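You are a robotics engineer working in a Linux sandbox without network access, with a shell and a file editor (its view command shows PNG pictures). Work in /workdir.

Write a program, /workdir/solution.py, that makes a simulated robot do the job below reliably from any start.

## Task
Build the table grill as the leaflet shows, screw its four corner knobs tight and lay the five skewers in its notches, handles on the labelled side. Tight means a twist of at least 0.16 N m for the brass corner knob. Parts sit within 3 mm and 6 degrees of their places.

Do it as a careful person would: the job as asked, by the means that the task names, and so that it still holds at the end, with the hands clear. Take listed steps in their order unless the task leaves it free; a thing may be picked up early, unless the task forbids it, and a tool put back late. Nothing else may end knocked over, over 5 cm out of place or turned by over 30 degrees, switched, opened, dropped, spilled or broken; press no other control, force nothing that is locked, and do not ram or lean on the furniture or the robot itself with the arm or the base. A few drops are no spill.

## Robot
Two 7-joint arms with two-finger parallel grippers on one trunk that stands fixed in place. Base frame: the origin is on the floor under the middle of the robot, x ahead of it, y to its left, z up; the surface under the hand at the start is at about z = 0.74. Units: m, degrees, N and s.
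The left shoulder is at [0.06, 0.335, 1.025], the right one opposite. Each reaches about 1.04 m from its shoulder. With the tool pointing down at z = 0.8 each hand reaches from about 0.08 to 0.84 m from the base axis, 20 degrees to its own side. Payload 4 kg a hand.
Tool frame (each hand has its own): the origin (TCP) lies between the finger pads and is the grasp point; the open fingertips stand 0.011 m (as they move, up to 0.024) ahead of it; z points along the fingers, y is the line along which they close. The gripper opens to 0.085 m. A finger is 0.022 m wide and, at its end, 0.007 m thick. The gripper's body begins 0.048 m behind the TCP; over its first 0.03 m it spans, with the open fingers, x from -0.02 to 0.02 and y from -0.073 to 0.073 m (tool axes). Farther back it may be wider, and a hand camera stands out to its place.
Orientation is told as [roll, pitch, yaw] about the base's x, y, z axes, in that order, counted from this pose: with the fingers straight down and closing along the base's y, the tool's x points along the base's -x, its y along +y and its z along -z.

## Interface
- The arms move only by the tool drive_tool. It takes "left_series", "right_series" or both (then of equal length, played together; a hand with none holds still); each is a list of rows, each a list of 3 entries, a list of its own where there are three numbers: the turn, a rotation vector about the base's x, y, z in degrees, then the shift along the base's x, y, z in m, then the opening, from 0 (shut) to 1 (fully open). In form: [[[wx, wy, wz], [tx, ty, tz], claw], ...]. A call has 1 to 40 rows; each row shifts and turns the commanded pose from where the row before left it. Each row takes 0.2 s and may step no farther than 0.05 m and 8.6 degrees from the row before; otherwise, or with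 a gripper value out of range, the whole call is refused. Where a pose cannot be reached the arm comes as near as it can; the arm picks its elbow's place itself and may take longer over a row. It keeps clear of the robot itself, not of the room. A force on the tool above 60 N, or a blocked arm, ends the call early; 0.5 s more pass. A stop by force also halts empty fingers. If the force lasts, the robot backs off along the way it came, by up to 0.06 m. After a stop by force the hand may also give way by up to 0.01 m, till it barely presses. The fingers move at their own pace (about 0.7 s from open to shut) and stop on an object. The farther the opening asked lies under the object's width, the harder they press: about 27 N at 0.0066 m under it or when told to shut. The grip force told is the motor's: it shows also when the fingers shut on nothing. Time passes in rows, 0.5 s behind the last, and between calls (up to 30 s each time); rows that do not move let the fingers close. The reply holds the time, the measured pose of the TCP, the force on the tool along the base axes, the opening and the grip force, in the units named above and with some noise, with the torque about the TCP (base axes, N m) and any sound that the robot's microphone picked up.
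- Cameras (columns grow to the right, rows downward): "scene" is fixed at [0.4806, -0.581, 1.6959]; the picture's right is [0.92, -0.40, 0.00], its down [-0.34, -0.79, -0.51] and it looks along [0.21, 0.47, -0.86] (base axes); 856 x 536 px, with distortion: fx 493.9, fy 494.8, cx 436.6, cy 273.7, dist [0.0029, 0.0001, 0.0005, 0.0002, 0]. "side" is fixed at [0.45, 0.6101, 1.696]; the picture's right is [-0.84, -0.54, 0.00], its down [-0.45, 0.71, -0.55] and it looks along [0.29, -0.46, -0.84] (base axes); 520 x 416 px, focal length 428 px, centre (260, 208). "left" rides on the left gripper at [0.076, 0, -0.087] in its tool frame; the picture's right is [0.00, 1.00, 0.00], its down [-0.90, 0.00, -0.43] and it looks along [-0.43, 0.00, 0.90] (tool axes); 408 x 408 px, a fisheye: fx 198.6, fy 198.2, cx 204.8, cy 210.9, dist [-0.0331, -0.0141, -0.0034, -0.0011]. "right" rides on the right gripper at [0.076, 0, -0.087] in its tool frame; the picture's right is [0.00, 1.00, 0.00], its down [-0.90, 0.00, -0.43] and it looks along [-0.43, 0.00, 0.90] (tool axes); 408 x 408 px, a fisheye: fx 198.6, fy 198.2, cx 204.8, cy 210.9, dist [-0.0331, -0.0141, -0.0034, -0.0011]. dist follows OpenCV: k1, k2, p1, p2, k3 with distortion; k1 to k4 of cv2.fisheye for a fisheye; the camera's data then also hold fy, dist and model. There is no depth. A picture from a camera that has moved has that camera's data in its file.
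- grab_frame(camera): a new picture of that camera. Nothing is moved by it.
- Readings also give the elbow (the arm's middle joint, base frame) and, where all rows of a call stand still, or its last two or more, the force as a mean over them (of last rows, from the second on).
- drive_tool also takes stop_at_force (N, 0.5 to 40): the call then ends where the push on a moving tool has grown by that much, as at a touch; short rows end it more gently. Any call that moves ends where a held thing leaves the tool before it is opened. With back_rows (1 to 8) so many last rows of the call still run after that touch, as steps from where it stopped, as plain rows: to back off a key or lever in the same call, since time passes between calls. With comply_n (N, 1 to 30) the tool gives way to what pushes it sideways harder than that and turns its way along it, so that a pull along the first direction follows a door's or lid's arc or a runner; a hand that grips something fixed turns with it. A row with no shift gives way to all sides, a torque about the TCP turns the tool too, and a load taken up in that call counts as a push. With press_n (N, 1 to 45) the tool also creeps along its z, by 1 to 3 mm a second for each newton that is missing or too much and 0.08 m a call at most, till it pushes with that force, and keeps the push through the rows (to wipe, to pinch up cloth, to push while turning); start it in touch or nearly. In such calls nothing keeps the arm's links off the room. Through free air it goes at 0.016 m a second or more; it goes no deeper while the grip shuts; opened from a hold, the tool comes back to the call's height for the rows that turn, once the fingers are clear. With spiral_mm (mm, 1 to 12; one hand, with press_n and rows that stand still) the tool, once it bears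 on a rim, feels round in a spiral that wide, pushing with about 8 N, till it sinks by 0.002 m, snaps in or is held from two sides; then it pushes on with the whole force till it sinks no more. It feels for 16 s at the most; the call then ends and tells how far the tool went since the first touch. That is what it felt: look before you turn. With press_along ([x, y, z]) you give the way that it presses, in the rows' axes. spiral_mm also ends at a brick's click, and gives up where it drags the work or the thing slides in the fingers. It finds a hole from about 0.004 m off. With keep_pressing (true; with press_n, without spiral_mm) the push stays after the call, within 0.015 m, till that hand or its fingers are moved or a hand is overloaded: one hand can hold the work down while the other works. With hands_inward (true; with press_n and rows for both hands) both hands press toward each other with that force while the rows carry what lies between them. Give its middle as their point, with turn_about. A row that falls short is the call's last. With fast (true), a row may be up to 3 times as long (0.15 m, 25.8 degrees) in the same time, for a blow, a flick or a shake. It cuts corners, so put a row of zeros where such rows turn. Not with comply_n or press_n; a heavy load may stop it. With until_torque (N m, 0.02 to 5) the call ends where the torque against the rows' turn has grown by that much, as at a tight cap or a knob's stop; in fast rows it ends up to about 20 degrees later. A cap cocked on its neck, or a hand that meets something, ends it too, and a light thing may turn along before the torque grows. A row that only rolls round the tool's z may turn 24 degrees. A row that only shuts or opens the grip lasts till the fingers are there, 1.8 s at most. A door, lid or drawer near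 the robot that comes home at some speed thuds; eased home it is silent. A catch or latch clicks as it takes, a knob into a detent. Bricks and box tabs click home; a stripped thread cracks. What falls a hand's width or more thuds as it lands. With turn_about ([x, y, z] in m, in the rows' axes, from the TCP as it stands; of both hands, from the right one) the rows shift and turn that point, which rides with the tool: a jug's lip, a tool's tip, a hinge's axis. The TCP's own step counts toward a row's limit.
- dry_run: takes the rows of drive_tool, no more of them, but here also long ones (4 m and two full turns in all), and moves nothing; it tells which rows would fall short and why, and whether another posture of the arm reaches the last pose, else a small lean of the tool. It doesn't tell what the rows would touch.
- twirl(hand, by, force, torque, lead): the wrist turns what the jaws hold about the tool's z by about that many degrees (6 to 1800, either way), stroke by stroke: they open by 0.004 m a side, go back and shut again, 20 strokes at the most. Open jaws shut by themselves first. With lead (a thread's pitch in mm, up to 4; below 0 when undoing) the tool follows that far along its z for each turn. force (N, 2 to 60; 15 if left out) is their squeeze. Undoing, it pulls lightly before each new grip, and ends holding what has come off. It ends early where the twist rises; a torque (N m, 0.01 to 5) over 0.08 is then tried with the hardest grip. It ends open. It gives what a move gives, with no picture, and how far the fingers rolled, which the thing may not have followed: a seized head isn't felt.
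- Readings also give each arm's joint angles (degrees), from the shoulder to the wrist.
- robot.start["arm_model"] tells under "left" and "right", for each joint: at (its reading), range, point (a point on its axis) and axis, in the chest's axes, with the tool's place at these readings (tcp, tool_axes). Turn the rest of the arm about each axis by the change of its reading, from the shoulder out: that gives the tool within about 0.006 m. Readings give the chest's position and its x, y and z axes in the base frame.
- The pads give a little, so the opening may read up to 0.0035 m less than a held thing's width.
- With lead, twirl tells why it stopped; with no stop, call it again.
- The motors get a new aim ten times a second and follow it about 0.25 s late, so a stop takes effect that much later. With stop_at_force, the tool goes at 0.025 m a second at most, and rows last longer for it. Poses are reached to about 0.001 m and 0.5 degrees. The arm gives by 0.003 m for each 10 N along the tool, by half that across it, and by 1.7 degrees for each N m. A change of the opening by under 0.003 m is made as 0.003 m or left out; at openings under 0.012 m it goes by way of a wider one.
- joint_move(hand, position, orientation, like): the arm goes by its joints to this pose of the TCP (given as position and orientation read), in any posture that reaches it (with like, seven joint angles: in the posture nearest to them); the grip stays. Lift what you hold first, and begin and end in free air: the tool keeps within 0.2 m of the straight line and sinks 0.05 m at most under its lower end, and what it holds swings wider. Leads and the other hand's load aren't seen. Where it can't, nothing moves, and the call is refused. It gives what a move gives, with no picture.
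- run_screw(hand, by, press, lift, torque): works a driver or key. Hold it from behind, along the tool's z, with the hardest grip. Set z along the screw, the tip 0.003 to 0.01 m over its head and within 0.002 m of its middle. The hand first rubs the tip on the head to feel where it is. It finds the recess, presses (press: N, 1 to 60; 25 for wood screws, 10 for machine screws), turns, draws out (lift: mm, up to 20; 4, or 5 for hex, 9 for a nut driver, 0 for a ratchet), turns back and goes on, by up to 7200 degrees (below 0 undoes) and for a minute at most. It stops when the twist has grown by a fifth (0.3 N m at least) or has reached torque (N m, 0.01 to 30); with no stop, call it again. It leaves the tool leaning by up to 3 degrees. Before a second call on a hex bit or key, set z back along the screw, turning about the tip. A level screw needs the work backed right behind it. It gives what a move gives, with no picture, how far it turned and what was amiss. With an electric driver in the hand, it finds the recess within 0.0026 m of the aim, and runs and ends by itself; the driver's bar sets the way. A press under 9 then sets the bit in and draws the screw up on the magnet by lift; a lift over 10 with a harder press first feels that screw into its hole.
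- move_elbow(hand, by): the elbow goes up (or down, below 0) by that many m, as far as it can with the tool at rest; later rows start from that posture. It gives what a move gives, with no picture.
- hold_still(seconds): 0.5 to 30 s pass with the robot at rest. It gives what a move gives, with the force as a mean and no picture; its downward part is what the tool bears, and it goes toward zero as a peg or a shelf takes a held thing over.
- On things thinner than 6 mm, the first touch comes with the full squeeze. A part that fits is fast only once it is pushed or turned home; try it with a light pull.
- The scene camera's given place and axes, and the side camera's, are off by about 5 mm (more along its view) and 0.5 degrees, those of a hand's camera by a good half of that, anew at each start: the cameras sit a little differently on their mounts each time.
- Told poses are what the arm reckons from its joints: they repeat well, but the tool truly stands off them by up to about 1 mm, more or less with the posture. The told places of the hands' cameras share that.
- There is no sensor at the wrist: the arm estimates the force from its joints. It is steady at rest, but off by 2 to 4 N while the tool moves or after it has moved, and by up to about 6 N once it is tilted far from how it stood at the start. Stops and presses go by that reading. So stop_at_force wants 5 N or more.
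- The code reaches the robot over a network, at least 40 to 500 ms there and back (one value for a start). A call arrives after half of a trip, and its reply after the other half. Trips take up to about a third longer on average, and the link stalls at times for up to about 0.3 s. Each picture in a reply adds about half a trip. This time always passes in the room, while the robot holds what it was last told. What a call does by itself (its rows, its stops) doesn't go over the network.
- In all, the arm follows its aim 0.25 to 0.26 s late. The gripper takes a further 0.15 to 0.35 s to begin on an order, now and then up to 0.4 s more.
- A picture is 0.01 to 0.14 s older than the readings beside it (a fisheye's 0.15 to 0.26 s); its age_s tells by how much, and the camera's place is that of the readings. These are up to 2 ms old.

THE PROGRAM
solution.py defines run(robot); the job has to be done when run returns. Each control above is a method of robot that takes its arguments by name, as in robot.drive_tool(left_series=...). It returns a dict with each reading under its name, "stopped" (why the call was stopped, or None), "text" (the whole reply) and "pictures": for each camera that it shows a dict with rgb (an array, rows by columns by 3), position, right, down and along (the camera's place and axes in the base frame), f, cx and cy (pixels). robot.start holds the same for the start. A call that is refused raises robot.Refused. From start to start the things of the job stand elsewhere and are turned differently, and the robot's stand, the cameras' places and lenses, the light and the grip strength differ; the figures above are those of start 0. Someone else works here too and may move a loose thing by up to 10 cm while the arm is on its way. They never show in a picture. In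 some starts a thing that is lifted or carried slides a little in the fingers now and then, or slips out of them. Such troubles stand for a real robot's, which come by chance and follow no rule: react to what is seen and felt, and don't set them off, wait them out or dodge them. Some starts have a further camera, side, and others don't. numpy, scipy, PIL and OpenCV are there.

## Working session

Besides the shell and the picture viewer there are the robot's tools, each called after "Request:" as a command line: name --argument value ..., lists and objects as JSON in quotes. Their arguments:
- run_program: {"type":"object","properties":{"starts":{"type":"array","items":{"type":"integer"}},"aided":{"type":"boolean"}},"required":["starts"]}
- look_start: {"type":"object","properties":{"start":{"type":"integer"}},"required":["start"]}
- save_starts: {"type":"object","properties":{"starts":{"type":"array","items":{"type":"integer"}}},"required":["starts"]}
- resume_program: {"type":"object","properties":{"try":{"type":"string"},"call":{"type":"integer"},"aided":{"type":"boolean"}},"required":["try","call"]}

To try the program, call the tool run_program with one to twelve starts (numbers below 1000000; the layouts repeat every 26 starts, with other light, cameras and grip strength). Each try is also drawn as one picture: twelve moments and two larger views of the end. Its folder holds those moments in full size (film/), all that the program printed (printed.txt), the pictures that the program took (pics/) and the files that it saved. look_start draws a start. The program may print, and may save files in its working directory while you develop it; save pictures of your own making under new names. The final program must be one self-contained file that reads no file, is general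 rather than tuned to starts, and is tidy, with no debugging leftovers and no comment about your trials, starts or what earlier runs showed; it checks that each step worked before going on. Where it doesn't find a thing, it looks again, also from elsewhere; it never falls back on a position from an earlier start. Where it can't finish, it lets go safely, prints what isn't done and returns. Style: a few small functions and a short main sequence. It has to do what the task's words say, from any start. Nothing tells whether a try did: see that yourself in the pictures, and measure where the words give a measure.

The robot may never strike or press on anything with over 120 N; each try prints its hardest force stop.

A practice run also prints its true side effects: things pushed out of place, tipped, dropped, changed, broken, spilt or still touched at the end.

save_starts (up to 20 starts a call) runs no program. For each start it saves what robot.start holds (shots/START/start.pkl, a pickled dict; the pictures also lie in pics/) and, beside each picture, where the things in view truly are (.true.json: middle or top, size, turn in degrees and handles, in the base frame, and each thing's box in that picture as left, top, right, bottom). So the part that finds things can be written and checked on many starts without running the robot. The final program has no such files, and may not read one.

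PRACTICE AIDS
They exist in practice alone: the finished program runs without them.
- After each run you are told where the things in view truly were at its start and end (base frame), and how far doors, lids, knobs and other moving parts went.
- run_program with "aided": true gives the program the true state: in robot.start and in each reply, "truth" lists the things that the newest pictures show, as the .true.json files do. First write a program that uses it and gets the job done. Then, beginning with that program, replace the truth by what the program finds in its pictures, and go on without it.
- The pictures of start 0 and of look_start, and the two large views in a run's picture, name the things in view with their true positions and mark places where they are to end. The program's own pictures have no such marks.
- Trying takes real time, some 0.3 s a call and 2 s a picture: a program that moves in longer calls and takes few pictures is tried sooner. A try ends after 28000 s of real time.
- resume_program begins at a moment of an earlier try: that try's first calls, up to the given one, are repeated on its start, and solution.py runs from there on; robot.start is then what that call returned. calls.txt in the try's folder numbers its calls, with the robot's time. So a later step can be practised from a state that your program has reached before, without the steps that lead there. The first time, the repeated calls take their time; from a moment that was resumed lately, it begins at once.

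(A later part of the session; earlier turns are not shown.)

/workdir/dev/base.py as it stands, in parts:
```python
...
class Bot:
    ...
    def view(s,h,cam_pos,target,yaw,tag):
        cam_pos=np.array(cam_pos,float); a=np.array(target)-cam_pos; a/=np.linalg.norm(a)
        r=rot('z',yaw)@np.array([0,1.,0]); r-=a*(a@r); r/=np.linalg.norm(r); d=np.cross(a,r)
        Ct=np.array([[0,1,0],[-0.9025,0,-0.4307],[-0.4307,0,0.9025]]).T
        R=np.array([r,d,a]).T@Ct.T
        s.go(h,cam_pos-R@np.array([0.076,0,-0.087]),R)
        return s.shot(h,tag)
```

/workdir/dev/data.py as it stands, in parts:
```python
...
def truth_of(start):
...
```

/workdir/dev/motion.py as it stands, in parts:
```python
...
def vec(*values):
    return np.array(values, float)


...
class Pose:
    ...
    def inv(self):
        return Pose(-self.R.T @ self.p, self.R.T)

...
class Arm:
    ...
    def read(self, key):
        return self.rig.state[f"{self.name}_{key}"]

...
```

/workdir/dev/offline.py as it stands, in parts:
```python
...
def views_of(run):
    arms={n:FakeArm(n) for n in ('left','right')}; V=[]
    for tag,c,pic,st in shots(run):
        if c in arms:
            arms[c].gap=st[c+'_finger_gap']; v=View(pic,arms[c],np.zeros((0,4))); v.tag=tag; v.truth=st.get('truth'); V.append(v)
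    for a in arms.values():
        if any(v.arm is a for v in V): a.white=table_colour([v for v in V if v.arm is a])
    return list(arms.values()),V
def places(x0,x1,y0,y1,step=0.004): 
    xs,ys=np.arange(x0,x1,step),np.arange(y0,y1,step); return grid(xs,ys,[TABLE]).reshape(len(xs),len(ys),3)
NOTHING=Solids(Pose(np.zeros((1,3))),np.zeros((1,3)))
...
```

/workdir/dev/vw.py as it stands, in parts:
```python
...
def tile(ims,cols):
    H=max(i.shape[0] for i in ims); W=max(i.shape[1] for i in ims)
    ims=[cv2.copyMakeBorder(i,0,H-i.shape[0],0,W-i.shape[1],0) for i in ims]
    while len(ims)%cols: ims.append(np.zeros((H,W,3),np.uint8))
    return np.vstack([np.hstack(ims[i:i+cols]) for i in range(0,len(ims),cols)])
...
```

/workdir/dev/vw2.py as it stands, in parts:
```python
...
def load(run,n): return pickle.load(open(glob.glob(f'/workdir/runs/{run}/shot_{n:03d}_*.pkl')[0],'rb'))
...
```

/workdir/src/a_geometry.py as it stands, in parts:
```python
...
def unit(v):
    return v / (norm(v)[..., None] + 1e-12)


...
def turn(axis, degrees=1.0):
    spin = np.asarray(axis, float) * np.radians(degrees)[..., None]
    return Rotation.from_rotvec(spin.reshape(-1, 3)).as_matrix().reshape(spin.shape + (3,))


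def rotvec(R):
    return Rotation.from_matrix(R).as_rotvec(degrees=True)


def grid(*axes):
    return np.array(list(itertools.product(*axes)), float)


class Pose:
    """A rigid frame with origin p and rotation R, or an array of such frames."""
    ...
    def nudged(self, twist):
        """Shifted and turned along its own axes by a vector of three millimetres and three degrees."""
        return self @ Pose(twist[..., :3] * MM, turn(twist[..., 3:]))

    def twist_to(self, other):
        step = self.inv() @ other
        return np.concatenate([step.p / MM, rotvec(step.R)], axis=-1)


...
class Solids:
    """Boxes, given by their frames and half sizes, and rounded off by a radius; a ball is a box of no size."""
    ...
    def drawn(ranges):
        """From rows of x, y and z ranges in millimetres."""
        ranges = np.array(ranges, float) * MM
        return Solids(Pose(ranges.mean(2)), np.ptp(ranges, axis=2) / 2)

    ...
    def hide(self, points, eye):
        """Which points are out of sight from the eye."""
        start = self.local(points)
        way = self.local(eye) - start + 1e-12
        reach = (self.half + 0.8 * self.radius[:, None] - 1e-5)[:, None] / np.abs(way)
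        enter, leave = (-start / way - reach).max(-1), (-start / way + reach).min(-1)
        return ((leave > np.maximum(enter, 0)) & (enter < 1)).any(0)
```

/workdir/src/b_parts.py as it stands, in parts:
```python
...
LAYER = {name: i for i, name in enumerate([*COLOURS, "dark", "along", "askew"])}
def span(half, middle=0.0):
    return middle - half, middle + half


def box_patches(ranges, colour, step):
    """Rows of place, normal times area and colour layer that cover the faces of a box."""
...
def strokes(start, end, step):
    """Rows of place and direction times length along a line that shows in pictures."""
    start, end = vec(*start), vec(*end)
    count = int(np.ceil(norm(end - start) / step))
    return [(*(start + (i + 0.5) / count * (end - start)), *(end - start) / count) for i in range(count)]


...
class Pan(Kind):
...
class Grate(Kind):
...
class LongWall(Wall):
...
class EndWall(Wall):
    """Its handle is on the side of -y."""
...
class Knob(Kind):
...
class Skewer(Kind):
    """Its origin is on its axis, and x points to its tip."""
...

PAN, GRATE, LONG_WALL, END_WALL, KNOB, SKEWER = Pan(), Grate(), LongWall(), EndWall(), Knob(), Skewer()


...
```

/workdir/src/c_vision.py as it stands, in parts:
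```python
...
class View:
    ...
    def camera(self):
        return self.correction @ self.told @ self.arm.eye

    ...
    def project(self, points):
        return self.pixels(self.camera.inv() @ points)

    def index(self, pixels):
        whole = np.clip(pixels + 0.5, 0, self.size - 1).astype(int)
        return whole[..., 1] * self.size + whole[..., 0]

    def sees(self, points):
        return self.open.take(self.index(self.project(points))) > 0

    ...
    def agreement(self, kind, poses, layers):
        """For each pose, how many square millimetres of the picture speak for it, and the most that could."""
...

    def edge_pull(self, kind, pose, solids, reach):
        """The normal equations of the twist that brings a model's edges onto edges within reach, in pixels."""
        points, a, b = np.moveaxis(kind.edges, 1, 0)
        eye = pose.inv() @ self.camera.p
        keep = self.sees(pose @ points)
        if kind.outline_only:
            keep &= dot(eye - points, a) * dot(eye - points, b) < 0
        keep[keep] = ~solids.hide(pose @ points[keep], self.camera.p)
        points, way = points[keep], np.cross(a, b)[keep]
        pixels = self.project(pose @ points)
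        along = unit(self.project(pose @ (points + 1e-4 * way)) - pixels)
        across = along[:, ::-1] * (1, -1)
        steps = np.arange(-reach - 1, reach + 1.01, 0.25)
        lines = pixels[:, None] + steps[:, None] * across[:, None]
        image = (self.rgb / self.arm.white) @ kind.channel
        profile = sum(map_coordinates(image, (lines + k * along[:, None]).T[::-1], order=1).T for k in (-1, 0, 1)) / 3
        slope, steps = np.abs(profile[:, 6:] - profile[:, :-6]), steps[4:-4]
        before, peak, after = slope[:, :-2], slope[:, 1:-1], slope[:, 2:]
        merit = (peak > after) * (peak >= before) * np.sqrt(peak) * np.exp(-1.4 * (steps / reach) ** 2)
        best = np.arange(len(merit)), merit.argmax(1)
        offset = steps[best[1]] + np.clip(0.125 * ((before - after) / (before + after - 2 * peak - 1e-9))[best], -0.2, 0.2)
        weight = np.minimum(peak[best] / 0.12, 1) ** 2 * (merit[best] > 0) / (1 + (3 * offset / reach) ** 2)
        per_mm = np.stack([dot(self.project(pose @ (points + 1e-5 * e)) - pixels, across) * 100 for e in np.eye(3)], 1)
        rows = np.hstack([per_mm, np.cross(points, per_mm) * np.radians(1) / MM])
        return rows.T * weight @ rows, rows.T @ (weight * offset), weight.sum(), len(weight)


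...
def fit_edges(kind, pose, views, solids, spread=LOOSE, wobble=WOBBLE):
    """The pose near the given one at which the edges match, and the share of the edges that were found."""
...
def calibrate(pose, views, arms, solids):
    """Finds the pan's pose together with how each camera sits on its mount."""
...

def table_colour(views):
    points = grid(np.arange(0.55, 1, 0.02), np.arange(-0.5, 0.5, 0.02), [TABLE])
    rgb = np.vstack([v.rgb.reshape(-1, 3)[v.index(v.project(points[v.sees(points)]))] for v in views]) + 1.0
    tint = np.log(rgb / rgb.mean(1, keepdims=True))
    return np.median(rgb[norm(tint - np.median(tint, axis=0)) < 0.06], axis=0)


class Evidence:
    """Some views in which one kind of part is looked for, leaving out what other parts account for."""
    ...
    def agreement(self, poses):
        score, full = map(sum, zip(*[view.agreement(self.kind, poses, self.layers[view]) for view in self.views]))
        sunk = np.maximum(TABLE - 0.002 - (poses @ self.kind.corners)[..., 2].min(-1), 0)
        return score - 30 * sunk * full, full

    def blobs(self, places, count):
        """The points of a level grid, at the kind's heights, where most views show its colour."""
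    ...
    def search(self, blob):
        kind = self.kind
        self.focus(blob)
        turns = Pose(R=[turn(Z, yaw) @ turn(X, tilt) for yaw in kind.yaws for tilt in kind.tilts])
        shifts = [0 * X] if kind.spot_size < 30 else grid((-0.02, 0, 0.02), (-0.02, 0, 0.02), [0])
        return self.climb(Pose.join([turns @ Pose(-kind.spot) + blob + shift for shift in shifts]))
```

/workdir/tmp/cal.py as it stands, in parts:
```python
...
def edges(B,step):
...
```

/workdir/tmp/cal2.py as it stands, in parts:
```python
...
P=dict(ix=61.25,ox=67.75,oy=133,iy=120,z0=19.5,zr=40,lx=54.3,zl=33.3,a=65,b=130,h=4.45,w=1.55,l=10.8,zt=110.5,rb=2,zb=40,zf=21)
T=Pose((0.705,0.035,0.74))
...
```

View /workdir/tmp/v.png

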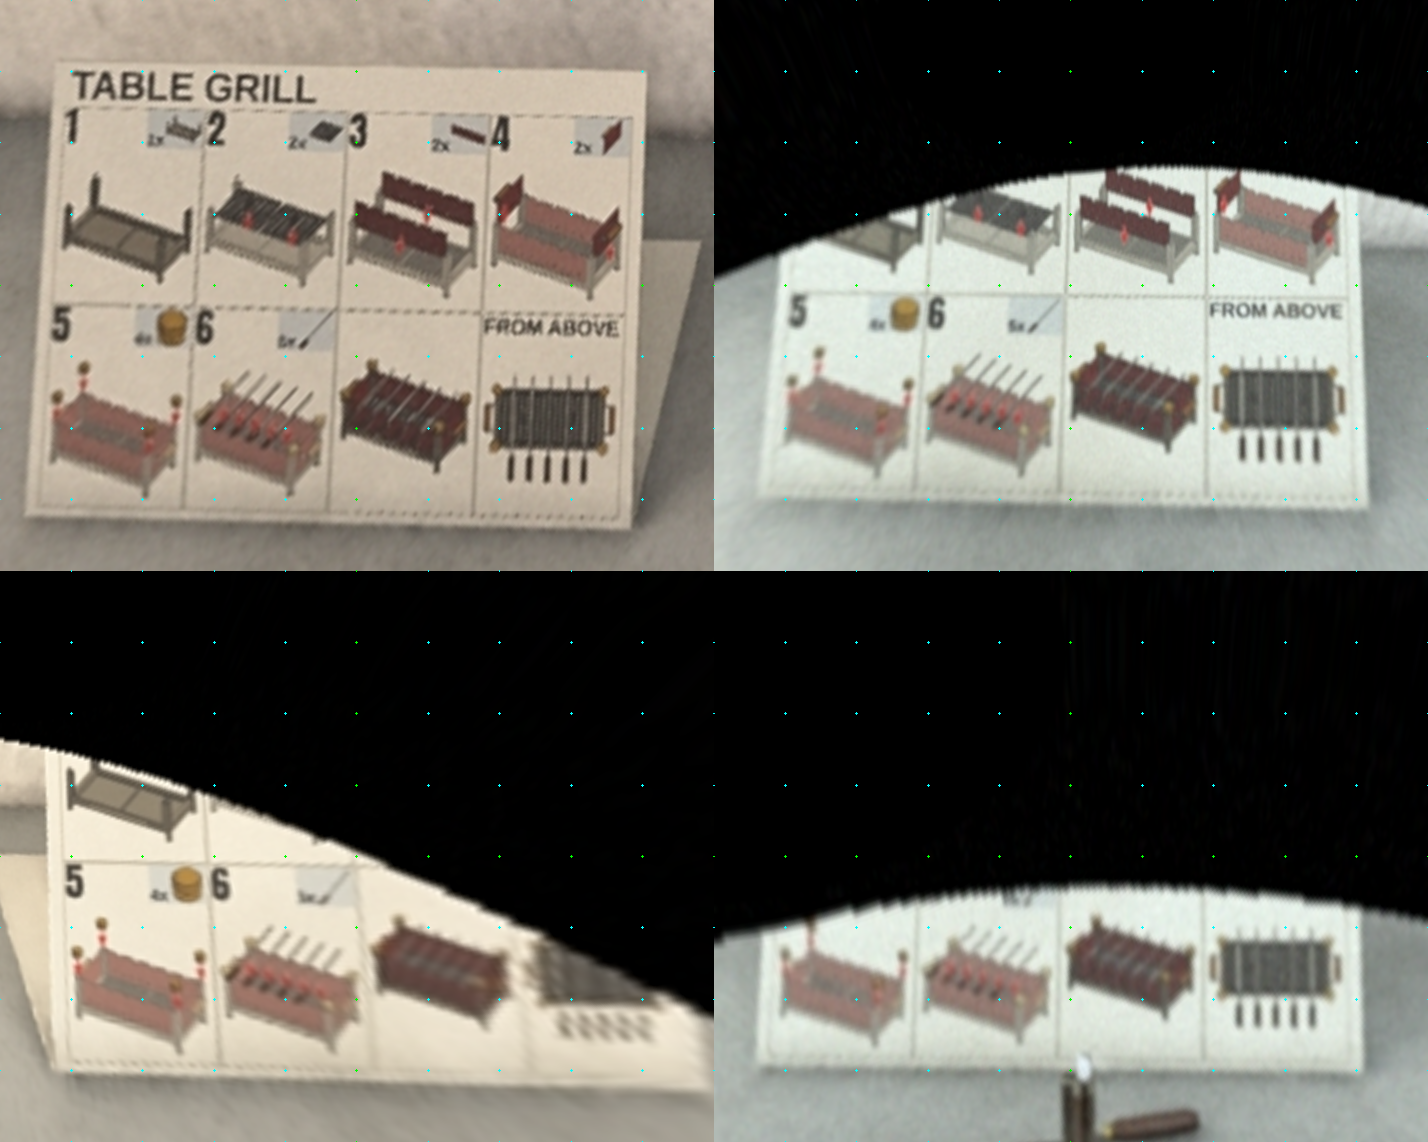

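```bash
cd /workdir
python3 - <<'E'
s=open('src/b_parts.py').read()
s=s.replace('''PAN, GRATE, LONG_WALL, END_WALL, KNOB, SKEWER = Pan(), Grate(), LongWall(), EndWall(), Knob(), Skewer()
''','''class Bench(Kind):
    """The table with the stands, the racks and the skewer board that are fixed to it."""
    name = "bench"
    wood = [(span(12, -150), span(40, 80 * s), (0, 19)) for s in PLUS_MINUS]
    wood += [(span(60, -35), span(12, y), (0, 19)) for y in (210, 262)] + [((-115, 105), (-405, -195), (0, 3))]
    wood += [(span(6, x), (-405, -195), (0, 18)) for x in (-50, 70)]
    boxes = [((-235, 465), span(610), (-50, 0))] + wood
    patches = [row for box in wood[:5] for row in box_patches(box, "wood", 14) if row[5] > 0]
    colour, spread = "wood", (10, 10, 0, 0, 0, 1)


class Leaflet(Kind):
    """Its y runs up its face from the middle of its lower edge."""
    name = "leaflet"
    boxes = [(span(210), (0, 320), (-300, 0))]
    patches = [(x + u, y + v, 0, 0, 0, 500, LAYER["dark"]) for x, y in ((51, 62), (153, 68), (-153, 195), (51, 210))
               for u, v in grid((-25, 0, 25), (-9, 9))]
    lines = [row for y in (0, 143) for row in strokes((-210, y, 0), (210, y, 0), 15)] + [
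        row for x in (-210, -102, 0, 102, 210) for row in strokes((x, 0, 0), (x, 143, 0), 15)]
    line_width = 15
    colour = "dark"
    upright = Pose(R=turn(Z, -90) @ turn(X, 60))
    spread = (10, 0, 8, 0, 3, 0)


PAN, GRATE, LONG_WALL, END_WALL, KNOB, SKEWER = Pan(), Grate(), LongWall(), EndWall(), Knob(), Skewer()
BENCH, LEAFLET = Bench(), Leaflet()
''')
open('src/b_parts.py','w').write(s)
E
cat > tmp/v2.py <<'E'
exec(open('dev/offline.py').read())
for s in (2,3,6,10,13,16,18,19,22,23,24):
    t0=time.time(); arms,V=views_of(f'017_start{s}'); T=[p for n,p in truth_of(s) if n=='pan'][0]
    sv=[v for v in V if v.tag=='survey']; ev=Evidence(PAN,sv,[]); t1=time.time()
    out=[]
    for b in ev.blobs(places(0.5,1.0,-0.35,0.35,0.006),3):
        p=ev.search(b); sc,fu=ev.agreement(p); out.append((sc/fu,p))
    out.sort(key=lambda o:-o[0]); p=out[0][1]; t2=time.time()
    q=calibrate(p,V,arms,NOTHING); t3=time.time()
    print(s,[round(o[0],2) for o in out],T.twist_to(p)[[0,1,5]],T.twist_to(q),round(fit_edges(PAN,q,V,NOTHING)[1],2),'%.1f %.1f %.1f'%(t1-t0,t2-t1,t3-t2))
E
python3 tmp/v2.py
```

```text
2 [np.float64(0.55), np.float64(0.53), np.float64(0.53)] [ 1.94 -3.14 -0.71] [ 0.34 -2.52 -1.9   0.06 -0.04 -0.3 ] 0.31 0.8 1.5 2.7
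3 [np.float64(0.5), np.float64(0.5), np.float64(0.48)] [-3.74  2.33  1.24] [-0.14  2.34 -1.11 -0.07 -0.01  0.28] 0.43 0.9 1.6 2.8
6 [np.float64(0.46), np.float64(0.46), np.float64(0.44)] [-2.76  4.77  0.02] [-1.8   3.48 -2.8  -0.07  0.03  0.02] 0.32 0.8 1.5 3.4
10 [np.float64(0.52), np.float64(0.52), np.float64(0.52)] [-0.9  -0.01  1.  ] [ 0.46 -0.05  0.31 -0.04  0.03  0.05] 0.41 0.7 1.2 2.9
13 [np.float64(0.44), np.float64(0.44), np.float64(0.15)] [ 0.44 -0.06  0.05] [ 2.28  1.02 -1.99 -0.01  0.01 -0.1 ] 0.41 0.9 1.5 3.2
16 [np.float64(0.42), np.float64(0.42), np.float64(0.4)] [1.37 2.27 0.68] [ 1.24  2.76 -0.21 -0.06  0.03 -0.19] 0.38 0.9 1.5 2.6
18 [np.float64(0.51), np.float64(0.51), np.float64(0.48)] [ 2.75 -1.91 -0.12] [ 2.37 -1.05 -3.81 -0.02  0.02 -0.23] 0.34 0.9 1.6 2.8
19 [np.float64(0.4), np.float64(0.4), np.float64(0.37)] [ 4.97 -1.89  0.04] [ 4.06  2.01  1.15  0.04  0.09 -0.19] 0.28 0.9 1.3 2.9
22 [np.float64(0.49), np.float64(0.49), np.float64(0.46)] [-0.98  3.35 -0.17] [-0.43  0.36 -1.18 -0.07  0.02 -0.06] 0.47 0.8 1.4 2.8
23 [np.float64(0.56), np.float64(0.56), np.float64(0.55)] [ 1.67  1.83 -0.55] [ 0.16  1.29  3.52  0.04  0.08 -0.11] 0.32 1.0 1.6 2.7
24 [np.float64(0.48), np.float64(0.48), np.float64(0.47)] [3.33 1.   0.65] [ 2.95  2.2   1.93  0.03  0.09 -0.07] 0.32 0.8 1.6 2.4
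```

```bash
cd /workdir; cat > tmp/v3.py <<'E'
exec(open('dev/offline.py').read())
s=int(sys.argv[1]); arms,V=views_of(f'017_start{s}'); T=[p for n,p in truth_of(s) if n=='pan'][0]
q=calibrate(T,V,arms,NOTHING); print(T.twist_to(q),[Pose().twist_to(a.eye) for a in arms])
ims=[]
for i in (4,6,8,13,15,17):
    v=V[i]; P=PAN.edges[:,0]; P=P[~PAN.solids.hide(P,q.inv()@v.camera.p)]
    im=cv2.resize(np.ascontiguousarray(v.rgb[:,:,::-1]),None,fx=2.4,fy=2.4,interpolation=cv2.INTER_CUBIC)
    for u in v.project(q@P): cv2.circle(im,tuple(((u+0.5)*2.4-0.5).round().astype(int).tolist()),0,(0,255,0),-1)
    c=(v.project(q@vec(0,0,0.05))*2.4).astype(int); ims.append(cv2.getRectSubPix(im,(560,500),tuple(c.tolist())))
cv2.imwrite('tmp/v.png',vw.tile(ims,3))
E
python3 tmp/v3.py 19; sed -n 1,60p tmp/cal2.py
```

```text
[ 0.8  -1.09 -0.18 -0.02  0.01  0.03] [array([-2.86, -0.92,  4.01, -0.21,  0.12, -0.17]), array([-0.13,  1.22, -0.49, -0.34, -0.33,  0.07])]
exec(open('tmp/cal.py').read().split("if __name__")[0])
P=dict(ix=61.25,ox=67.75,oy=133,iy=120,z0=19.5,zr=40,lx=54.3,zl=33.3,a=65,b=130,h=4.45,w=1.55,l=10.8,zt=110.5,rb=2,zb=40,zf=21)
T=Pose((0.705,0.035,0.74))
eye=dict(left=[-0.049,1.594,-1.347,-0.269,0.264,0.012],right=[1.778,0.058,-2.244,-0.128,0.103,0.084])
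occ=np.sort(np.array(pan(P)),axis=1)/1000+T.p
def stands(d):
    B=[]
    for y in (-d['y'],d['y']):
        B+=[[(d['x']+s*d['g'],y-d['l'],0),(d['x']+s*d['w'],y+d['l'],d['h'])] for s in (1,-1)]
        B+=[[(d['x']-1,y-59.5,3),(d['x']+1,y+59.5,73)]]
    return B
d=dict(x=-150,y=80,g=1.5,w=12,l=35,h=18)
ims=calibrate(stands,d,d,[(4,i) for i in (2,4,5,10,13)]+[(5,i) for i in (1,6,7,9,17,18)]+[(9,13),(9,17)],T,eye0=eye,occl=occ,rounds=(8,6,4,3,2,2))
def racks(d):
    B=[]
    for y in (d['y'],d['y2']):
        B+=[[(d['x']-d['l'],y+s*d['g'],0),(d['x']+d['l'],y+s*d['w'],d['h'])] for s in (1,-1)]
        B+=[[(d['x']-124.5,y-1,3),(d['x']+124.5,y+1,73)]]
    return B
d=dict(x=-35,y=210,y2=262,g=1.5,w=12,l=50,h=18)
ims2=calibrate(racks,d,d,[(4,i) for i in (4,5,6,9)]+[(5,i) for i in (18,19,23,24,25)]+[(9,1),(9,5),(9,19)],T,eye0=eye,occl=occ,rounds=(8,6,4,3,2,2))
def board(d):
    return [[(d['x0'],d['y0'],0),(d['x1'],d['y1'],d['h'])]]+[[(d[k]-d['w'],d['y0']+d['e'],0),(d[k]+d['w'],d['y1']-d['e'],d['h2'])] for k in ('a','b')]
d=dict(x0=-108,x1=98,y0=-410,y1=-190,h=4,h2=19,w=5,a=-50,b=70,e=0.5)
ims3=calibrate(board,d,d,[(5,i) for i in (1,9,10,11,12,13,14,17)]+[(4,10)],T,eye0=eye,occl=occ,rounds=(12,8,6,4,3,2,2))
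def grate(d):
    B=[[(-d['w'],s*(d['l']-d['e']),0),(d['w'],s*d['l'],d['h'])] for s in (1,-1)]
    B+=[[(k*d['p']-d['b'],-d['l']+d['e'],0),(k*d['p']+d['b'],d['l']-d['e'],d['h2'])] for k in range(-4,5)]
    return B+[[(-d['fw'],-d['fl'],0),(d['fw'],d['fl'],d['fh'])]]
d=dict(w=57.5,l=60,e=8,h=6.01,h2=6,p=13.3,b=4,fw=6,fl=20,fh=28)
ims4=calibrate(grate,d,[k for k in d if k not in ('h2',)],[(5,19),(5,20),(5,21),(5,22),(9,1),(9,2)],Pose((0.549,0.471,0.74),turn(Z,-169)),eye0=eye,posesig=[1,1,.01,.01,.01,1],rounds=(5,4,3,2,2))
cv2.imwrite('tmp/v.png',vw.tile([ims[4],ims2[6],ims3[1],ims4[0]],2))
```

View /workdir/tmp/v.png

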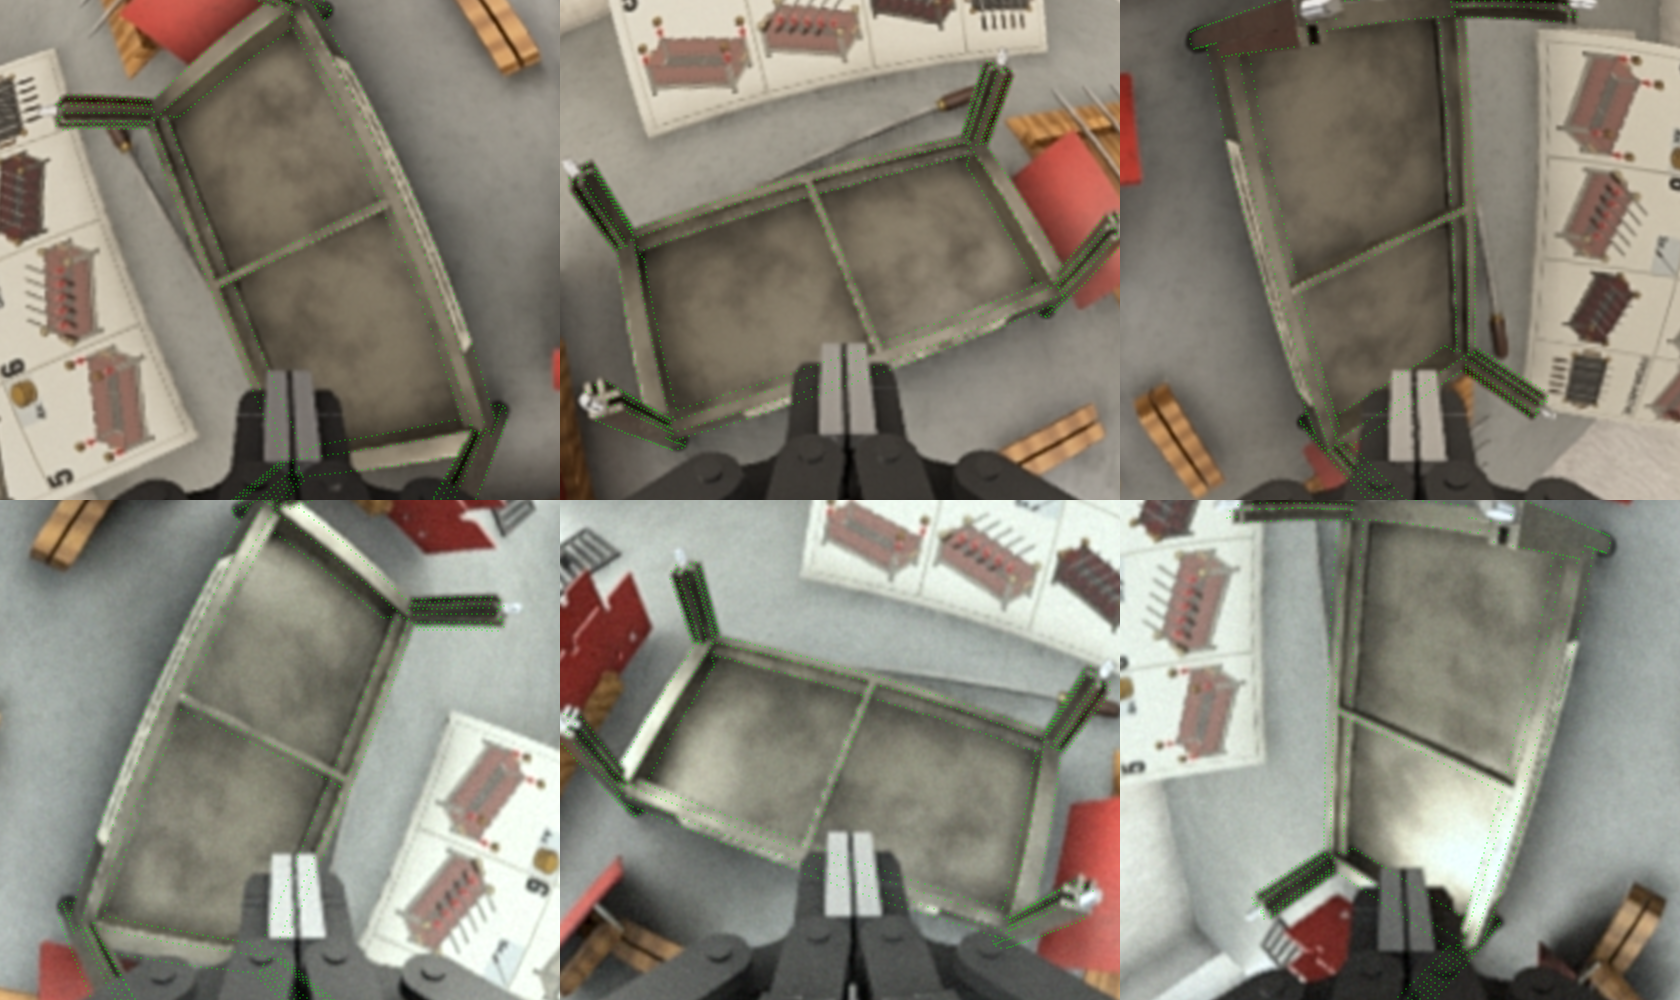

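```bash
cd /workdir; python3 - <<'E'
s=open('src/c_vision.py').read()
a=s.index('    def edge_pull(self'); b=s.index('def table_colour')
new='''

class Edges:
    """A model's edge points in one view: how a twist moves them across themselves, and the picture's slope there."""
    steps = np.arange(-10, 10.01, 0.25)

    def __init__(self, view, kind, pose, solids):
        points, a, b = np.moveaxis(kind.edges, 1, 0)
        eye = pose.inv() @ view.camera.p
        keep = view.sees(pose @ points)
        if kind.outline_only:
            keep &= dot(eye - points, a) * dot(eye - points, b) < 0
        keep[keep] = ~Solids.drawn(kind.edge_boxes).hide(points[keep], eye)
        keep[keep] = ~solids.hide(pose @ points[keep], view.camera.p)
        points, way = points[keep], np.cross(a, b)[keep]
        pixels = view.project(pose @ points)
        along = unit(view.project(pose @ (points + 1e-4 * way)) - pixels)
        across = along[:, ::-1] * (1, -1)
        lines = pixels[:, None] + self.steps[:, None] * across[:, None]
        image = (view.rgb / view.arm.white) @ kind.channel
        profile = sum(map_coordinates(image, (lines + k * along[:, None]).T[::-1], order=1).T for k in (-1, 0, 1)) / 3
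        self.slope = np.pad(np.abs(profile[:, 6:] - profile[:, :-6]), ((0, 0), (3, 3)))
        per_mm = np.stack([dot(view.project(pose @ (points + 1e-5 * e)) - pixels, across) * 100 for e in np.eye(3)], 1)
        self.moves = np.hstack([per_mm, np.cross(points, per_mm) * np.radians(1) / MM])
        swayed = pose.inv() @ view.camera.nudged(0.01 * np.eye(6)) @ view.camera.inv() @ pose
        self.sway = -Pose().twist_to(swayed).T * 100

    def fit(self, twists):
        """How much slope lies under the edges after each of these twists."""
        every = np.arange(0, len(self.slope), 1 + len(self.slope) // 300)
        at = np.clip((twists @ self.moves[every].T - self.steps[0]) * 4 + 0.5, 0, len(self.steps) - 1).astype(int)
        return np.sqrt(np.minimum(self.slope[every], 0.3))[np.arange(len(every)), at].sum(-1)

    def pull(self, twist, wobble):
        """Normal equations for the twist onto the nearest edges, weakened by what the arm's reckoning may be off by."""
        before, peak, after = self.slope[:, :-2], self.slope[:, 1:-1], self.slope[:, 2:]
        miss = self.steps[1:-1] - (self.moves @ twist)[:, None]
        merit = (peak > after) * (peak >= before) * np.sqrt(peak) * np.exp(-miss ** 2 / 2)
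        best = np.arange(len(merit)), merit.argmax(1)
        offset = self.steps[best[1] + 1] + (0.125 * (before - after) / (before + after - 2 * peak - 1e-9))[best].clip(-0.2, 0.2)
        weight = np.minimum(peak[best] / 0.12, 1) ** 2 * np.maximum(1 - (miss[best] / 1.6) ** 2, 0) ** 2
        H, b, A = self.moves.T * weight @ self.moves, self.moves.T @ (weight * offset), self.sway * wobble
        soften = np.linalg.inv(np.eye(6) + H @ A @ A.T)
        return soften @ H, soften @ b, weight.sum(), len(weight)


WOBBLE = vec(0.4, 0.4, 0.4, 0.08, 0.08, 0.08)


def consensus(edges, spread):
    """The twist that puts most edge points on edges, by a search that narrows down on its best trials."""
    random = np.random.default_rng(0)
    best, scatter = np.zeros((1, 6)), np.diag(spread)
    for _ in range(8):
        trials = np.vstack([best, best[random.integers(len(best), size=400)] + random.normal(size=(400, len(scatter))) @ scatter])
        best = trials[np.argsort(-sum(e.fit(trials) for e in edges))[:12]]
        scatter = (best - best.mean(0)) * 0.2
    return best[0]


def fit_edges(kind, pose, views, solids, spread=vec(3, 3, 3, 2, 2, 2), wobble=WOBBLE):
    """The pose near the given one at which the edges match, and the share of the edges that were found."""
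    start, stiffness = pose, np.diag(spread ** -2.0)
    for scale in (1, 0.3):
        edges = [Edges(view, kind, pose, solids) for view in views]
        twist = consensus(edges, spread * scale)
        for _ in range(4):
            H, b, found, count = map(sum, zip(*[e.pull(twist, wobble) for e in edges]))
            twist = np.linalg.solve(H + stiffness, b + stiffness @ pose.twist_to(start))
        pose = pose.nudged(twist)
    return pose, found / max(count, 30)


def calibrate(pose, views, arms, solids):
    """Finds the pan's pose together with how each camera sits on its mount."""
    stiffness = np.diag(np.concatenate([vec(9, 9, 1, 0.05, 0.05, 3)] + [vec(3, 3, 3, 0.3, 0.3, 0.3)] * len(arms)) ** -2)
    for scale in (4, 1.5, 0.5):
        level = Pose(pose.p * (1, 1, 0) + TABLE * Z, turn(Z, rotvec(pose.R)[2]))
        prior = stiffness @ np.concatenate([pose.twist_to(level)] + [arm.eye.twist_to(Pose()) for arm in arms])
        edges = [Edges(view, PAN, pose, solids) for view in views]
        links = [np.hstack([np.eye(6)] + [e.sway * (arm is view.arm) for arm in arms]) for e, view in zip(edges, views)]
        twists = [consensus([e], scale * vec(1, 1, 1, 0.1, 0.1, 0.25)) for e in edges]
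        for _ in range(4):
            pulls = [e.pull(twist, WOBBLE) for e, twist in zip(edges, twists)]
            H, b = sum(A.T @ p[0] @ A for A, p in zip(links, pulls)), sum(A.T @ p[1] for A, p in zip(links, pulls))
            change = np.linalg.solve(H + stiffness, b + prior)
            twists = [A @ change for A in links]
        pose = pose.nudged(change[:6])
        for arm, twist in zip(arms, change[6:].reshape(-1, 6)):
            arm.eye = arm.eye.nudged(twist)
    return pose


'''
s=s[:a].rstrip('\n')+'\n'+new+s[b:]
open('src/c_vision.py','w').write(s)
s=open('tmp/v2.py').read().replace("[round(o[0],2) for o in out]","'%.2f'%out[0][0]").replace("'%.1f %.1f %.1f'","[Pose().twist_to(a.eye)[:3] for a in arms],'%.1f %.1f %.1f'")
open('tmp/v2.py','w').write(s)
E
python3 tmp/v2.py | sed 's/array//g'
```

```text
2 0.55 [ 1.94 -3.14 -0.71] [ 1.39 -0.46 -1.69  0.03  0.06 -0.31] 0.49 [([-0.83, -2.65,  3.03]), ([ 1.15,  0.48, -2.01])] 0.9 1.3 1.7
3 0.50 [-3.74  2.33  1.24] [-0.9   0.85  0.04 -0.    0.08  0.01] 0.66 [([ 0.68, -1.65,  0.3 ]), ([ 2.22,  1.97, -4.96])] 0.7 1.2 1.7
6 0.46 [-2.76  4.77  0.02] [-0.84 -0.04  0.67  0.01  0.08 -0.13] 0.55 [([ 1.83, -0.34, -2.07]), ([ 2.44,  2.34, -5.14])] 0.7 1.2 1.6
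10 0.52 [-0.9  -0.01  1.  ] [-0.28 -1.3   1.55 -0.    0.02  0.05] 0.51 [([ 6.41,  0.3 , -7.07]), ([-1.99, -1.58,  3.47])] 0.6 1.2 1.6
13 0.44 [ 0.44 -0.06  0.05] [-0.92  0.5   2.08 -0.    0.07 -0.08] 0.55 [([-1.35,  2.71, -0.97]), ([-0.93, -0.8 , -0.4 ])] 0.7 1.1 1.6
16 0.42 [1.37 2.27 0.68] [-1.27  1.18  2.31 -0.03  0.1  -0.01] 0.57 [([-2.  ,  1.86,  0.39]), ([-0.26,  3.16, -2.76])] 0.7 1.2 1.6
18 0.51 [ 2.75 -1.91 -0.12] [-1.75 -0.91  1.02 -0.04  0.14 -0.  ] 0.57 [([-1.38,  3.48, -2.31]), ([-4.09,  2.54,  1.57])] 0.7 1.1 1.6
19 0.40 [ 4.97 -1.89  0.04] [ 0.01 -0.79  0.38 -0.03 -0.01 -0.09] 0.56 [([-2.88, -0.18,  3.49]), ([-1.78,  3.68, -1.71])] 0.7 1.1 1.6
22 0.49 [-0.98  3.35 -0.17] [ 0.04  0.45 -1.49 -0.05  0.02 -0.05] 0.59 [([-0.67,  2.14, -2.55]), ([ 0.1 , -0.21, -0.13])] 0.7 1.5 1.7
23 0.56 [ 1.67  1.83 -0.55] [-1.11  1.1   2.28 -0.15  0.16  0.14] 0.52 [([ 1.65, -0.3 , -1.63]), ([-1.89, -1.44,  3.56])] 0.6 1.1 1.6
24 0.48 [3.33 1.   0.65] [ 0.73  1.32  2.19 -0.02  0.1  -0.1 ] 0.47 [([ 0.44, -2.11,  1.13]), ([-1.57,  0.69,  0.61])] 0.7 1.5 2.0
```

```bash
cd /workdir; sed -i 's/vec(9, 9, 1, 0.05, 0.05, 3)/vec(9, 9, 0.1, 0.02, 0.02, 3)/' src/c_vision.py; cat > tmp/v2.py <<'E'
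exec(open('dev/offline.py').read())
out={}
for s in (2,3,6,10,13,16,18,19,22,23,24):
    arms,V=views_of(f'017_start{s}'); T=[p for n,p in truth_of(s) if n=='pan'][0]
    q=calibrate(T+vec(.002,-.002,0),V,arms,NOTHING)
    res=np.array([q.twist_to(fit_edges(PAN,q,[v],NOTHING,vec(1,1,1,.1,.1,.3),WOBBLE*0)[0]) for v in V if v.tag=='cal'])
    out[s]=q,[a.eye for a in arms]
    print(s,T.twist_to(q)[[0,1,2,5]],'res',res.std(0)[[0,1,2,5]],*[Pose().twist_to(a.eye) for a in arms])
    if s in(18,23): print(res[:,:3].T)
pickle.dump(out,open('tmp/cal017.pkl','wb'))
E
python3 tmp/v2.py
```

```text
2 [ 0.8  -0.44 -0.04 -0.28] res [0.83 0.56 0.6  0.23] [-0.28 -1.55  1.48 -0.09  0.29  0.12] [ 1.43  1.22 -3.47  0.73 -0.85  0.11]
3 [-0.7   0.88  0.01  0.  ] res [0.52 0.47 0.63 0.07] [ 0.61 -1.6   0.32  0.4   0.07  0.34] [ 2.21  1.91 -4.9  -0.    0.07  0.23]
6 [-0.35  0.02  0.04 -0.13] res [0.47 0.62 0.61 0.08] [ 1.52 -0.78 -1.43 -0.1   0.17 -0.09] [ 2.29  1.91 -4.55 -0.17  0.38  0.24]
10 [ 0.57 -1.23  0.05  0.05] res [0.8  0.79 0.76 0.08] [ 5.86 -0.49 -5.6   0.28 -0.18 -0.43] [-1.84 -2.73  4.77 -0.22  0.41 -0.12]
13 [-0.09 -0.08  0.07 -0.04] res [0.65 0.91 0.84 0.1 ] [-1.43  1.48  0.74 -0.28  0.2   0.24] [-0.78 -1.9   1.32  0.01 -0.28  0.32]
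16 [ 0.33  1.34  0.1  -0.04] res [0.85 0.81 0.67 0.09] [-2.36  0.15  2.15 -0.31 -0.05  0.31] [-1.19  2.05 -0.69 -0.11  0.06 -0.12]
18 [-0.9  -0.69  0.03 -0.03] res [0.43 0.73 0.74 0.1 ] [-1.59  2.5  -1.19  0.06 -0.11  0.17] [-4.45  2.06  2.3   0.07  0.17  0.09]
[[-0.26 -0.69 -0.46 -0.14 -0.04 -1.56 -0.47 -0.72 -0.08 -0.75]
 [ 0.99  0.95  0.7  -0.1   0.02 -0.2   0.06 -0.37 -0.96 -1.37]
 [-0.76 -0.86 -0.7  -0.98 -0.9  -0.68  0.    1.01  1.12 -0.32]]
19 [ 0.28 -0.82  0.02 -0.08] res [0.59 0.8  0.48 0.08] [-2.94 -0.49  3.88 -0.18  0.13 -0.12] [-1.52  3.23 -1.4  -0.15 -0.15  0.1 ]
22 [-0.74  0.31 -0.08 -0.11] res [0.55 1.15 0.31 0.08] [ 0.01  2.78 -4.02  0.59 -0.01 -0.05] [ 0.39  0.65 -1.54 -0.09 -0.08  0.19]
23 [0.34 1.04 0.09 0.11] res [1.08 1.01 1.2  0.17] [ 1.19 -1.94  0.45 -0.18  0.05  0.1 ] [-2.66 -2.66  4.95 -0.65  0.48  0.04]
[[-0.44 -0.4  -0.8  -1.29 -1.7  -4.01 -2.73 -2.01 -0.65 -1.44]
 [-1.56 -1.05  0.15 -0.35 -0.97 -0.71  0.4  -0.85 -1.63 -3.38]
 [ 0.53  0.27 -0.08 -0.5  -0.82  1.11  1.34  2.7   2.88  1.6 ]]
24 [ 1.97  2.31  0.03 -0.11] res [1.19 1.56 1.15 0.33] [-0.38 -3.03  3.1  -0.42  0.36  0.34] [-2.89  0.83  1.89  0.18  0.03  0.27]
```

```bash
cd /workdir; cat > tmp/v3.py <<'E'
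exec(open('dev/offline.py').read())
s=int(sys.argv[1]); arms,V=views_of(f'017_start{s}'); T=[p for n,p in truth_of(s) if n=='pan'][0]
q,eyes=pickle.load(open('tmp/cal017.pkl','rb'))[s]
for a,e in zip(arms,eyes): a.eye=e
ims=[]
for i in map(int,sys.argv[2].split(',')):
    v=V[i]; P=PAN.edges[:,0]; P=P[~PAN.solids.hide(P,q.inv()@v.camera.p)][::2]
    im=cv2.resize(np.ascontiguousarray(v.rgb[:,:,::-1]),None,fx=2.4,fy=2.4,interpolation=cv2.INTER_CUBIC)
    for u in v.project(q@P): cv2.circle(im,tuple(((u+0.5)*2.4-0.5).round().astype(int).tolist()),0,(0,255,0),-1)
    c=(v.project(q@vec(0,0,0.05))*2.4).astype(int); ims.append(cv2.getRectSubPix(im,(640,560),tuple(c.tolist())))
cv2.imwrite('tmp/v.png',vw.tile(ims,2))
E
python3 tmp/v3.py 24 4,7,13,16
```

```text
(no output)
```

View /workdir/tmp/v.png

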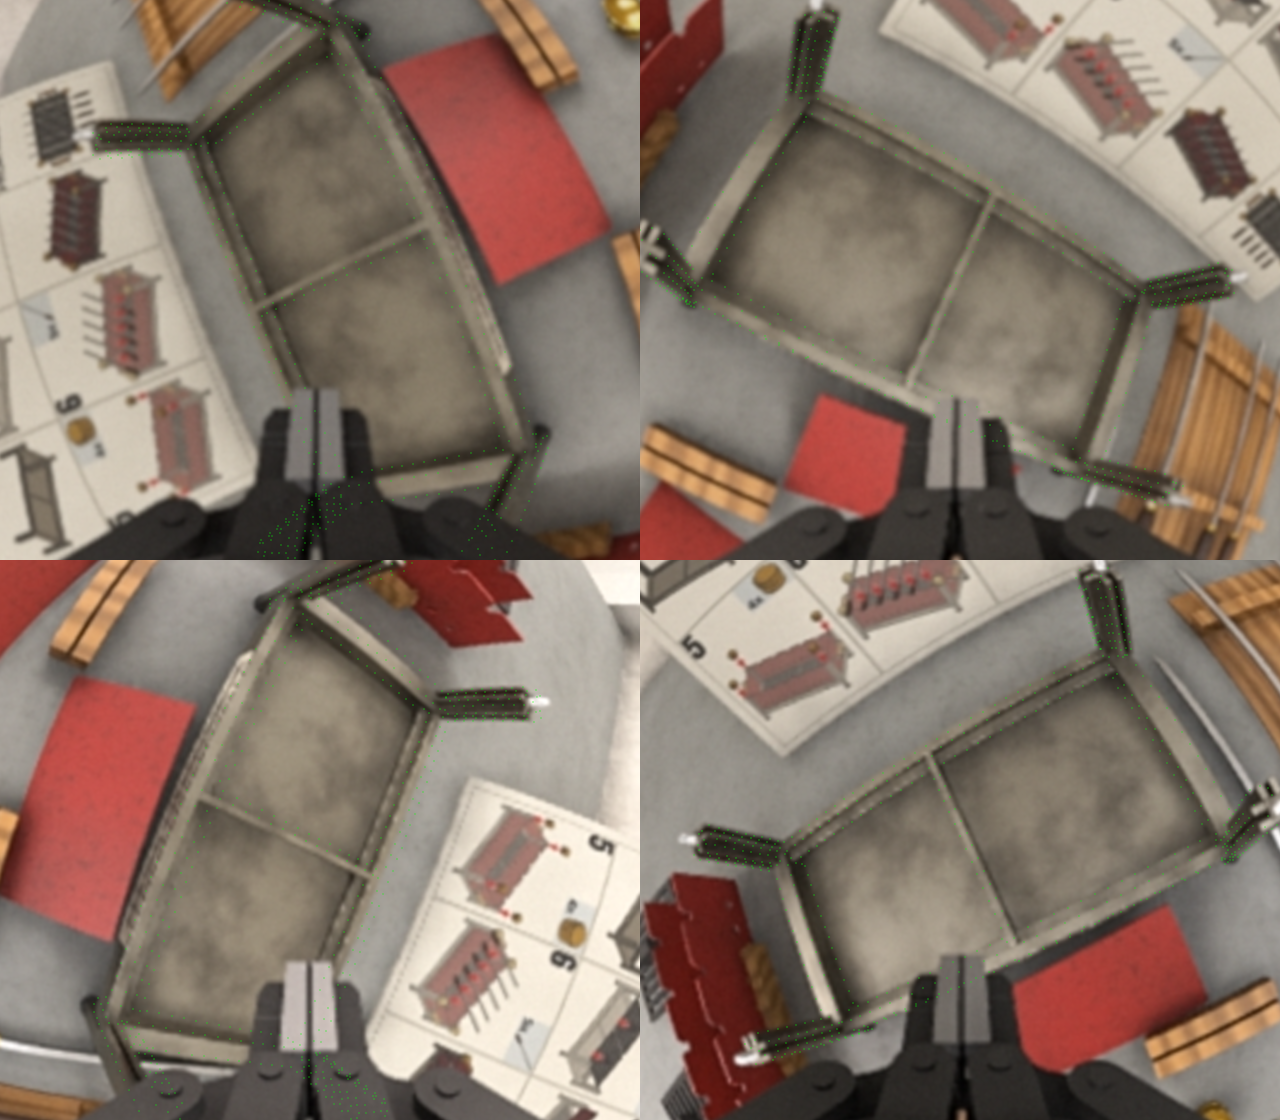

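```bash
cd /workdir; cat > tmp/v2.py <<'E'
exec(open('dev/offline.py').read())
for s in (2,3,6,10,13,16,18,19,22,23,24):
  arms,V=views_of(f'017_start{s}'); T=[p for n,p in truth_of(s) if n=='pan'][0]
  for a in arms:
    W=[v for v in V if v.arm is a]
    q=calibrate(T+vec(.002,-.002,0),W,[a],NOTHING)
    res=np.array([q.twist_to(fit_edges(PAN,q,[v],NOTHING,vec(1,1,1,.1,.1,.3),WOBBLE*0)[0]) for v in W if v.tag=='cal'])
    print(s,a.name[0],T.twist_to(q)[[0,1,2,5]],'res',res.mean(0)[[0,1,2,5]],res.std(0)[[0,1,2,5]],Pose().twist_to(a.eye))
E
sed -i 's/vec(9, 9, 0.1, 0.02, 0.02, 3)/vec(9, 9, 0.5, 0.05, 0.05, 3)/' src/c_vision.py;python3 tmp/v2.py
```

```text
2 l [ 0.52 -0.11  0.72 -0.2 ] res [-0.27 -0.03 -0.21  0.01] [0.22 0.26 0.31 0.07] [-0.04 -1.14  0.89 -0.06  0.27  0.06]
2 r [ 1.2   0.12 -1.91 -0.34] res [-0.18 -0.49 -0.49 -0.12] [0.79 0.54 0.46 0.26] [ 0.63  0.53 -1.83  0.7  -0.78  0.12]
3 l [0.35 0.94 0.19 0.14] res [-1.54 -0.31 -0.53 -0.01] [0.74 0.91 0.85 0.04] [ 0.17 -1.28  0.48  0.51  0.09  0.2 ]
3 r [-1.    1.12 -0.95 -0.08] res [ 0.26 -0.43 -0.42 -0.06] [0.15 0.45 0.46 0.04] [ 1.36  2.23 -4.41 -0.04  0.18  0.33]
6 l [-0.8  -0.33  0.77 -0.18] res [-0.45 -0.01 -0.16 -0.01] [0.47 0.49 0.58 0.07] [ 1.91 -0.43 -2.12 -0.09  0.13 -0.07]
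6 r [-0.42  0.58 -0.41 -0.05] res [-0.24 -0.01 -0.18 -0.01] [0.2  0.17 0.56 0.04] [ 2.12  1.82 -4.21 -0.16  0.38  0.22]
10 l [ 1.   -1.85 -0.48  0.04] res [-0.82  0.56 -0.71 -0.05] [1.24 1.   0.77 0.08] [ 6.21 -1.33 -5.21  0.18 -0.19 -0.45]
10 r [-0.13 -0.93  1.26  0.06] res [-0.2  -0.2   0.   -0.07] [0.41 0.38 0.38 0.05] [-2.32 -1.83  3.85 -0.16  0.39 -0.14]
13 l [-0.06  0.79  1.08 -0.05] res [-1.   -0.03 -0.47 -0.02] [0.71 0.76 0.57 0.07] [-1.92  2.2   0.05 -0.18  0.17  0.27]
13 r [-0.84 -1.65 -0.32 -0.08] res [ 0.13 -0.01 -0.18 -0.03] [0.19 0.2  0.71 0.06] [-0.3  -0.73  0.89  0.03 -0.25  0.24]
16 l [0.51 1.29 1.1  0.01] res [-0.45 -0.38 -0.23 -0.03] [0.36 0.51 0.52 0.07] [-2.31  0.67  1.72 -0.22 -0.06  0.26]
16 r [-1.8   0.96  0.42  0.11] res [-0.15 -0.08 -0.   -0.04] [0.21 0.43 0.37 0.04] [-0.74  2.62 -1.83 -0.24  0.05 -0.14]
18 l [-1.35 -0.98 -0.53 -0.09] res [ 0.21  0.71 -0.56  0.07] [0.33 0.63 0.15 0.07] [-1.56  2.18 -0.91 -0.02 -0.08  0.24]
18 r [-0.84 -0.24  0.52 -0.04] res [-0.92 -0.92  0.05 -0.1 ] [0.68 0.74 0.84 0.06] [-4.53  2.27  2.1   0.16  0.12  0.1 ]
19 l [ 0.09 -1.22  0.11 -0.22] res [ 0.26 -0.11 -0.12 -0.03] [0.26 0.27 0.26 0.04] [-2.71 -0.66  3.76 -0.17  0.12 -0.01]
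19 r [ 0.16  0.28 -0.36 -0.04] res [-0.07 -0.04 -0.08 -0.01] [0.28 0.28 0.45 0.05] [-2.71  3.67 -0.93 -0.09 -0.1   0.11]
22 l [-1.44  1.07 -0.03 -0.22] res [ 1.14 -1.89 -0.7  -0.  ] [0.98 1.76 0.31 0.12] [-0.78  3.39 -3.96  0.61  0.07  0.06]
22 r [-0.51  0.11 -0.72 -0.05] res [ 0.04 -0.04 -0.1  -0.03] [0.21 0.23 0.14 0.06] [ 0.45  0.26 -0.98 -0.13 -0.08  0.14]
23 l [-0.39  0.67  0.48  0.  ] res [-0.51 -0.42 -0.17 -0.03] [0.25 0.41 0.3  0.05] [ 1.58 -1.87  0.05 -0.2   0.05  0.18]
23 r [-0.36  1.07  1.43  0.16] res [-1.86 -1.34  1.18 -0.07] [1.25 1.4  0.81 0.22] [-2.28 -2.44  4.43 -0.61  0.38 -0.04]
24 l [ 1.54  3.36  1.39 -0.02] res [-0.9  -1.92 -0.57 -0.05] [1.4  1.65 1.31 0.15] [-0.6  -1.56  2.29 -0.26  0.26  0.22]
24 r [-0.45 -0.81  0.32  0.04] res [-0.67 -0.44 -0.07 -0.08] [0.67 0.34 0.62 0.04] [-0.72  0.59  0.84 -0.13  0.15  0.13]
```

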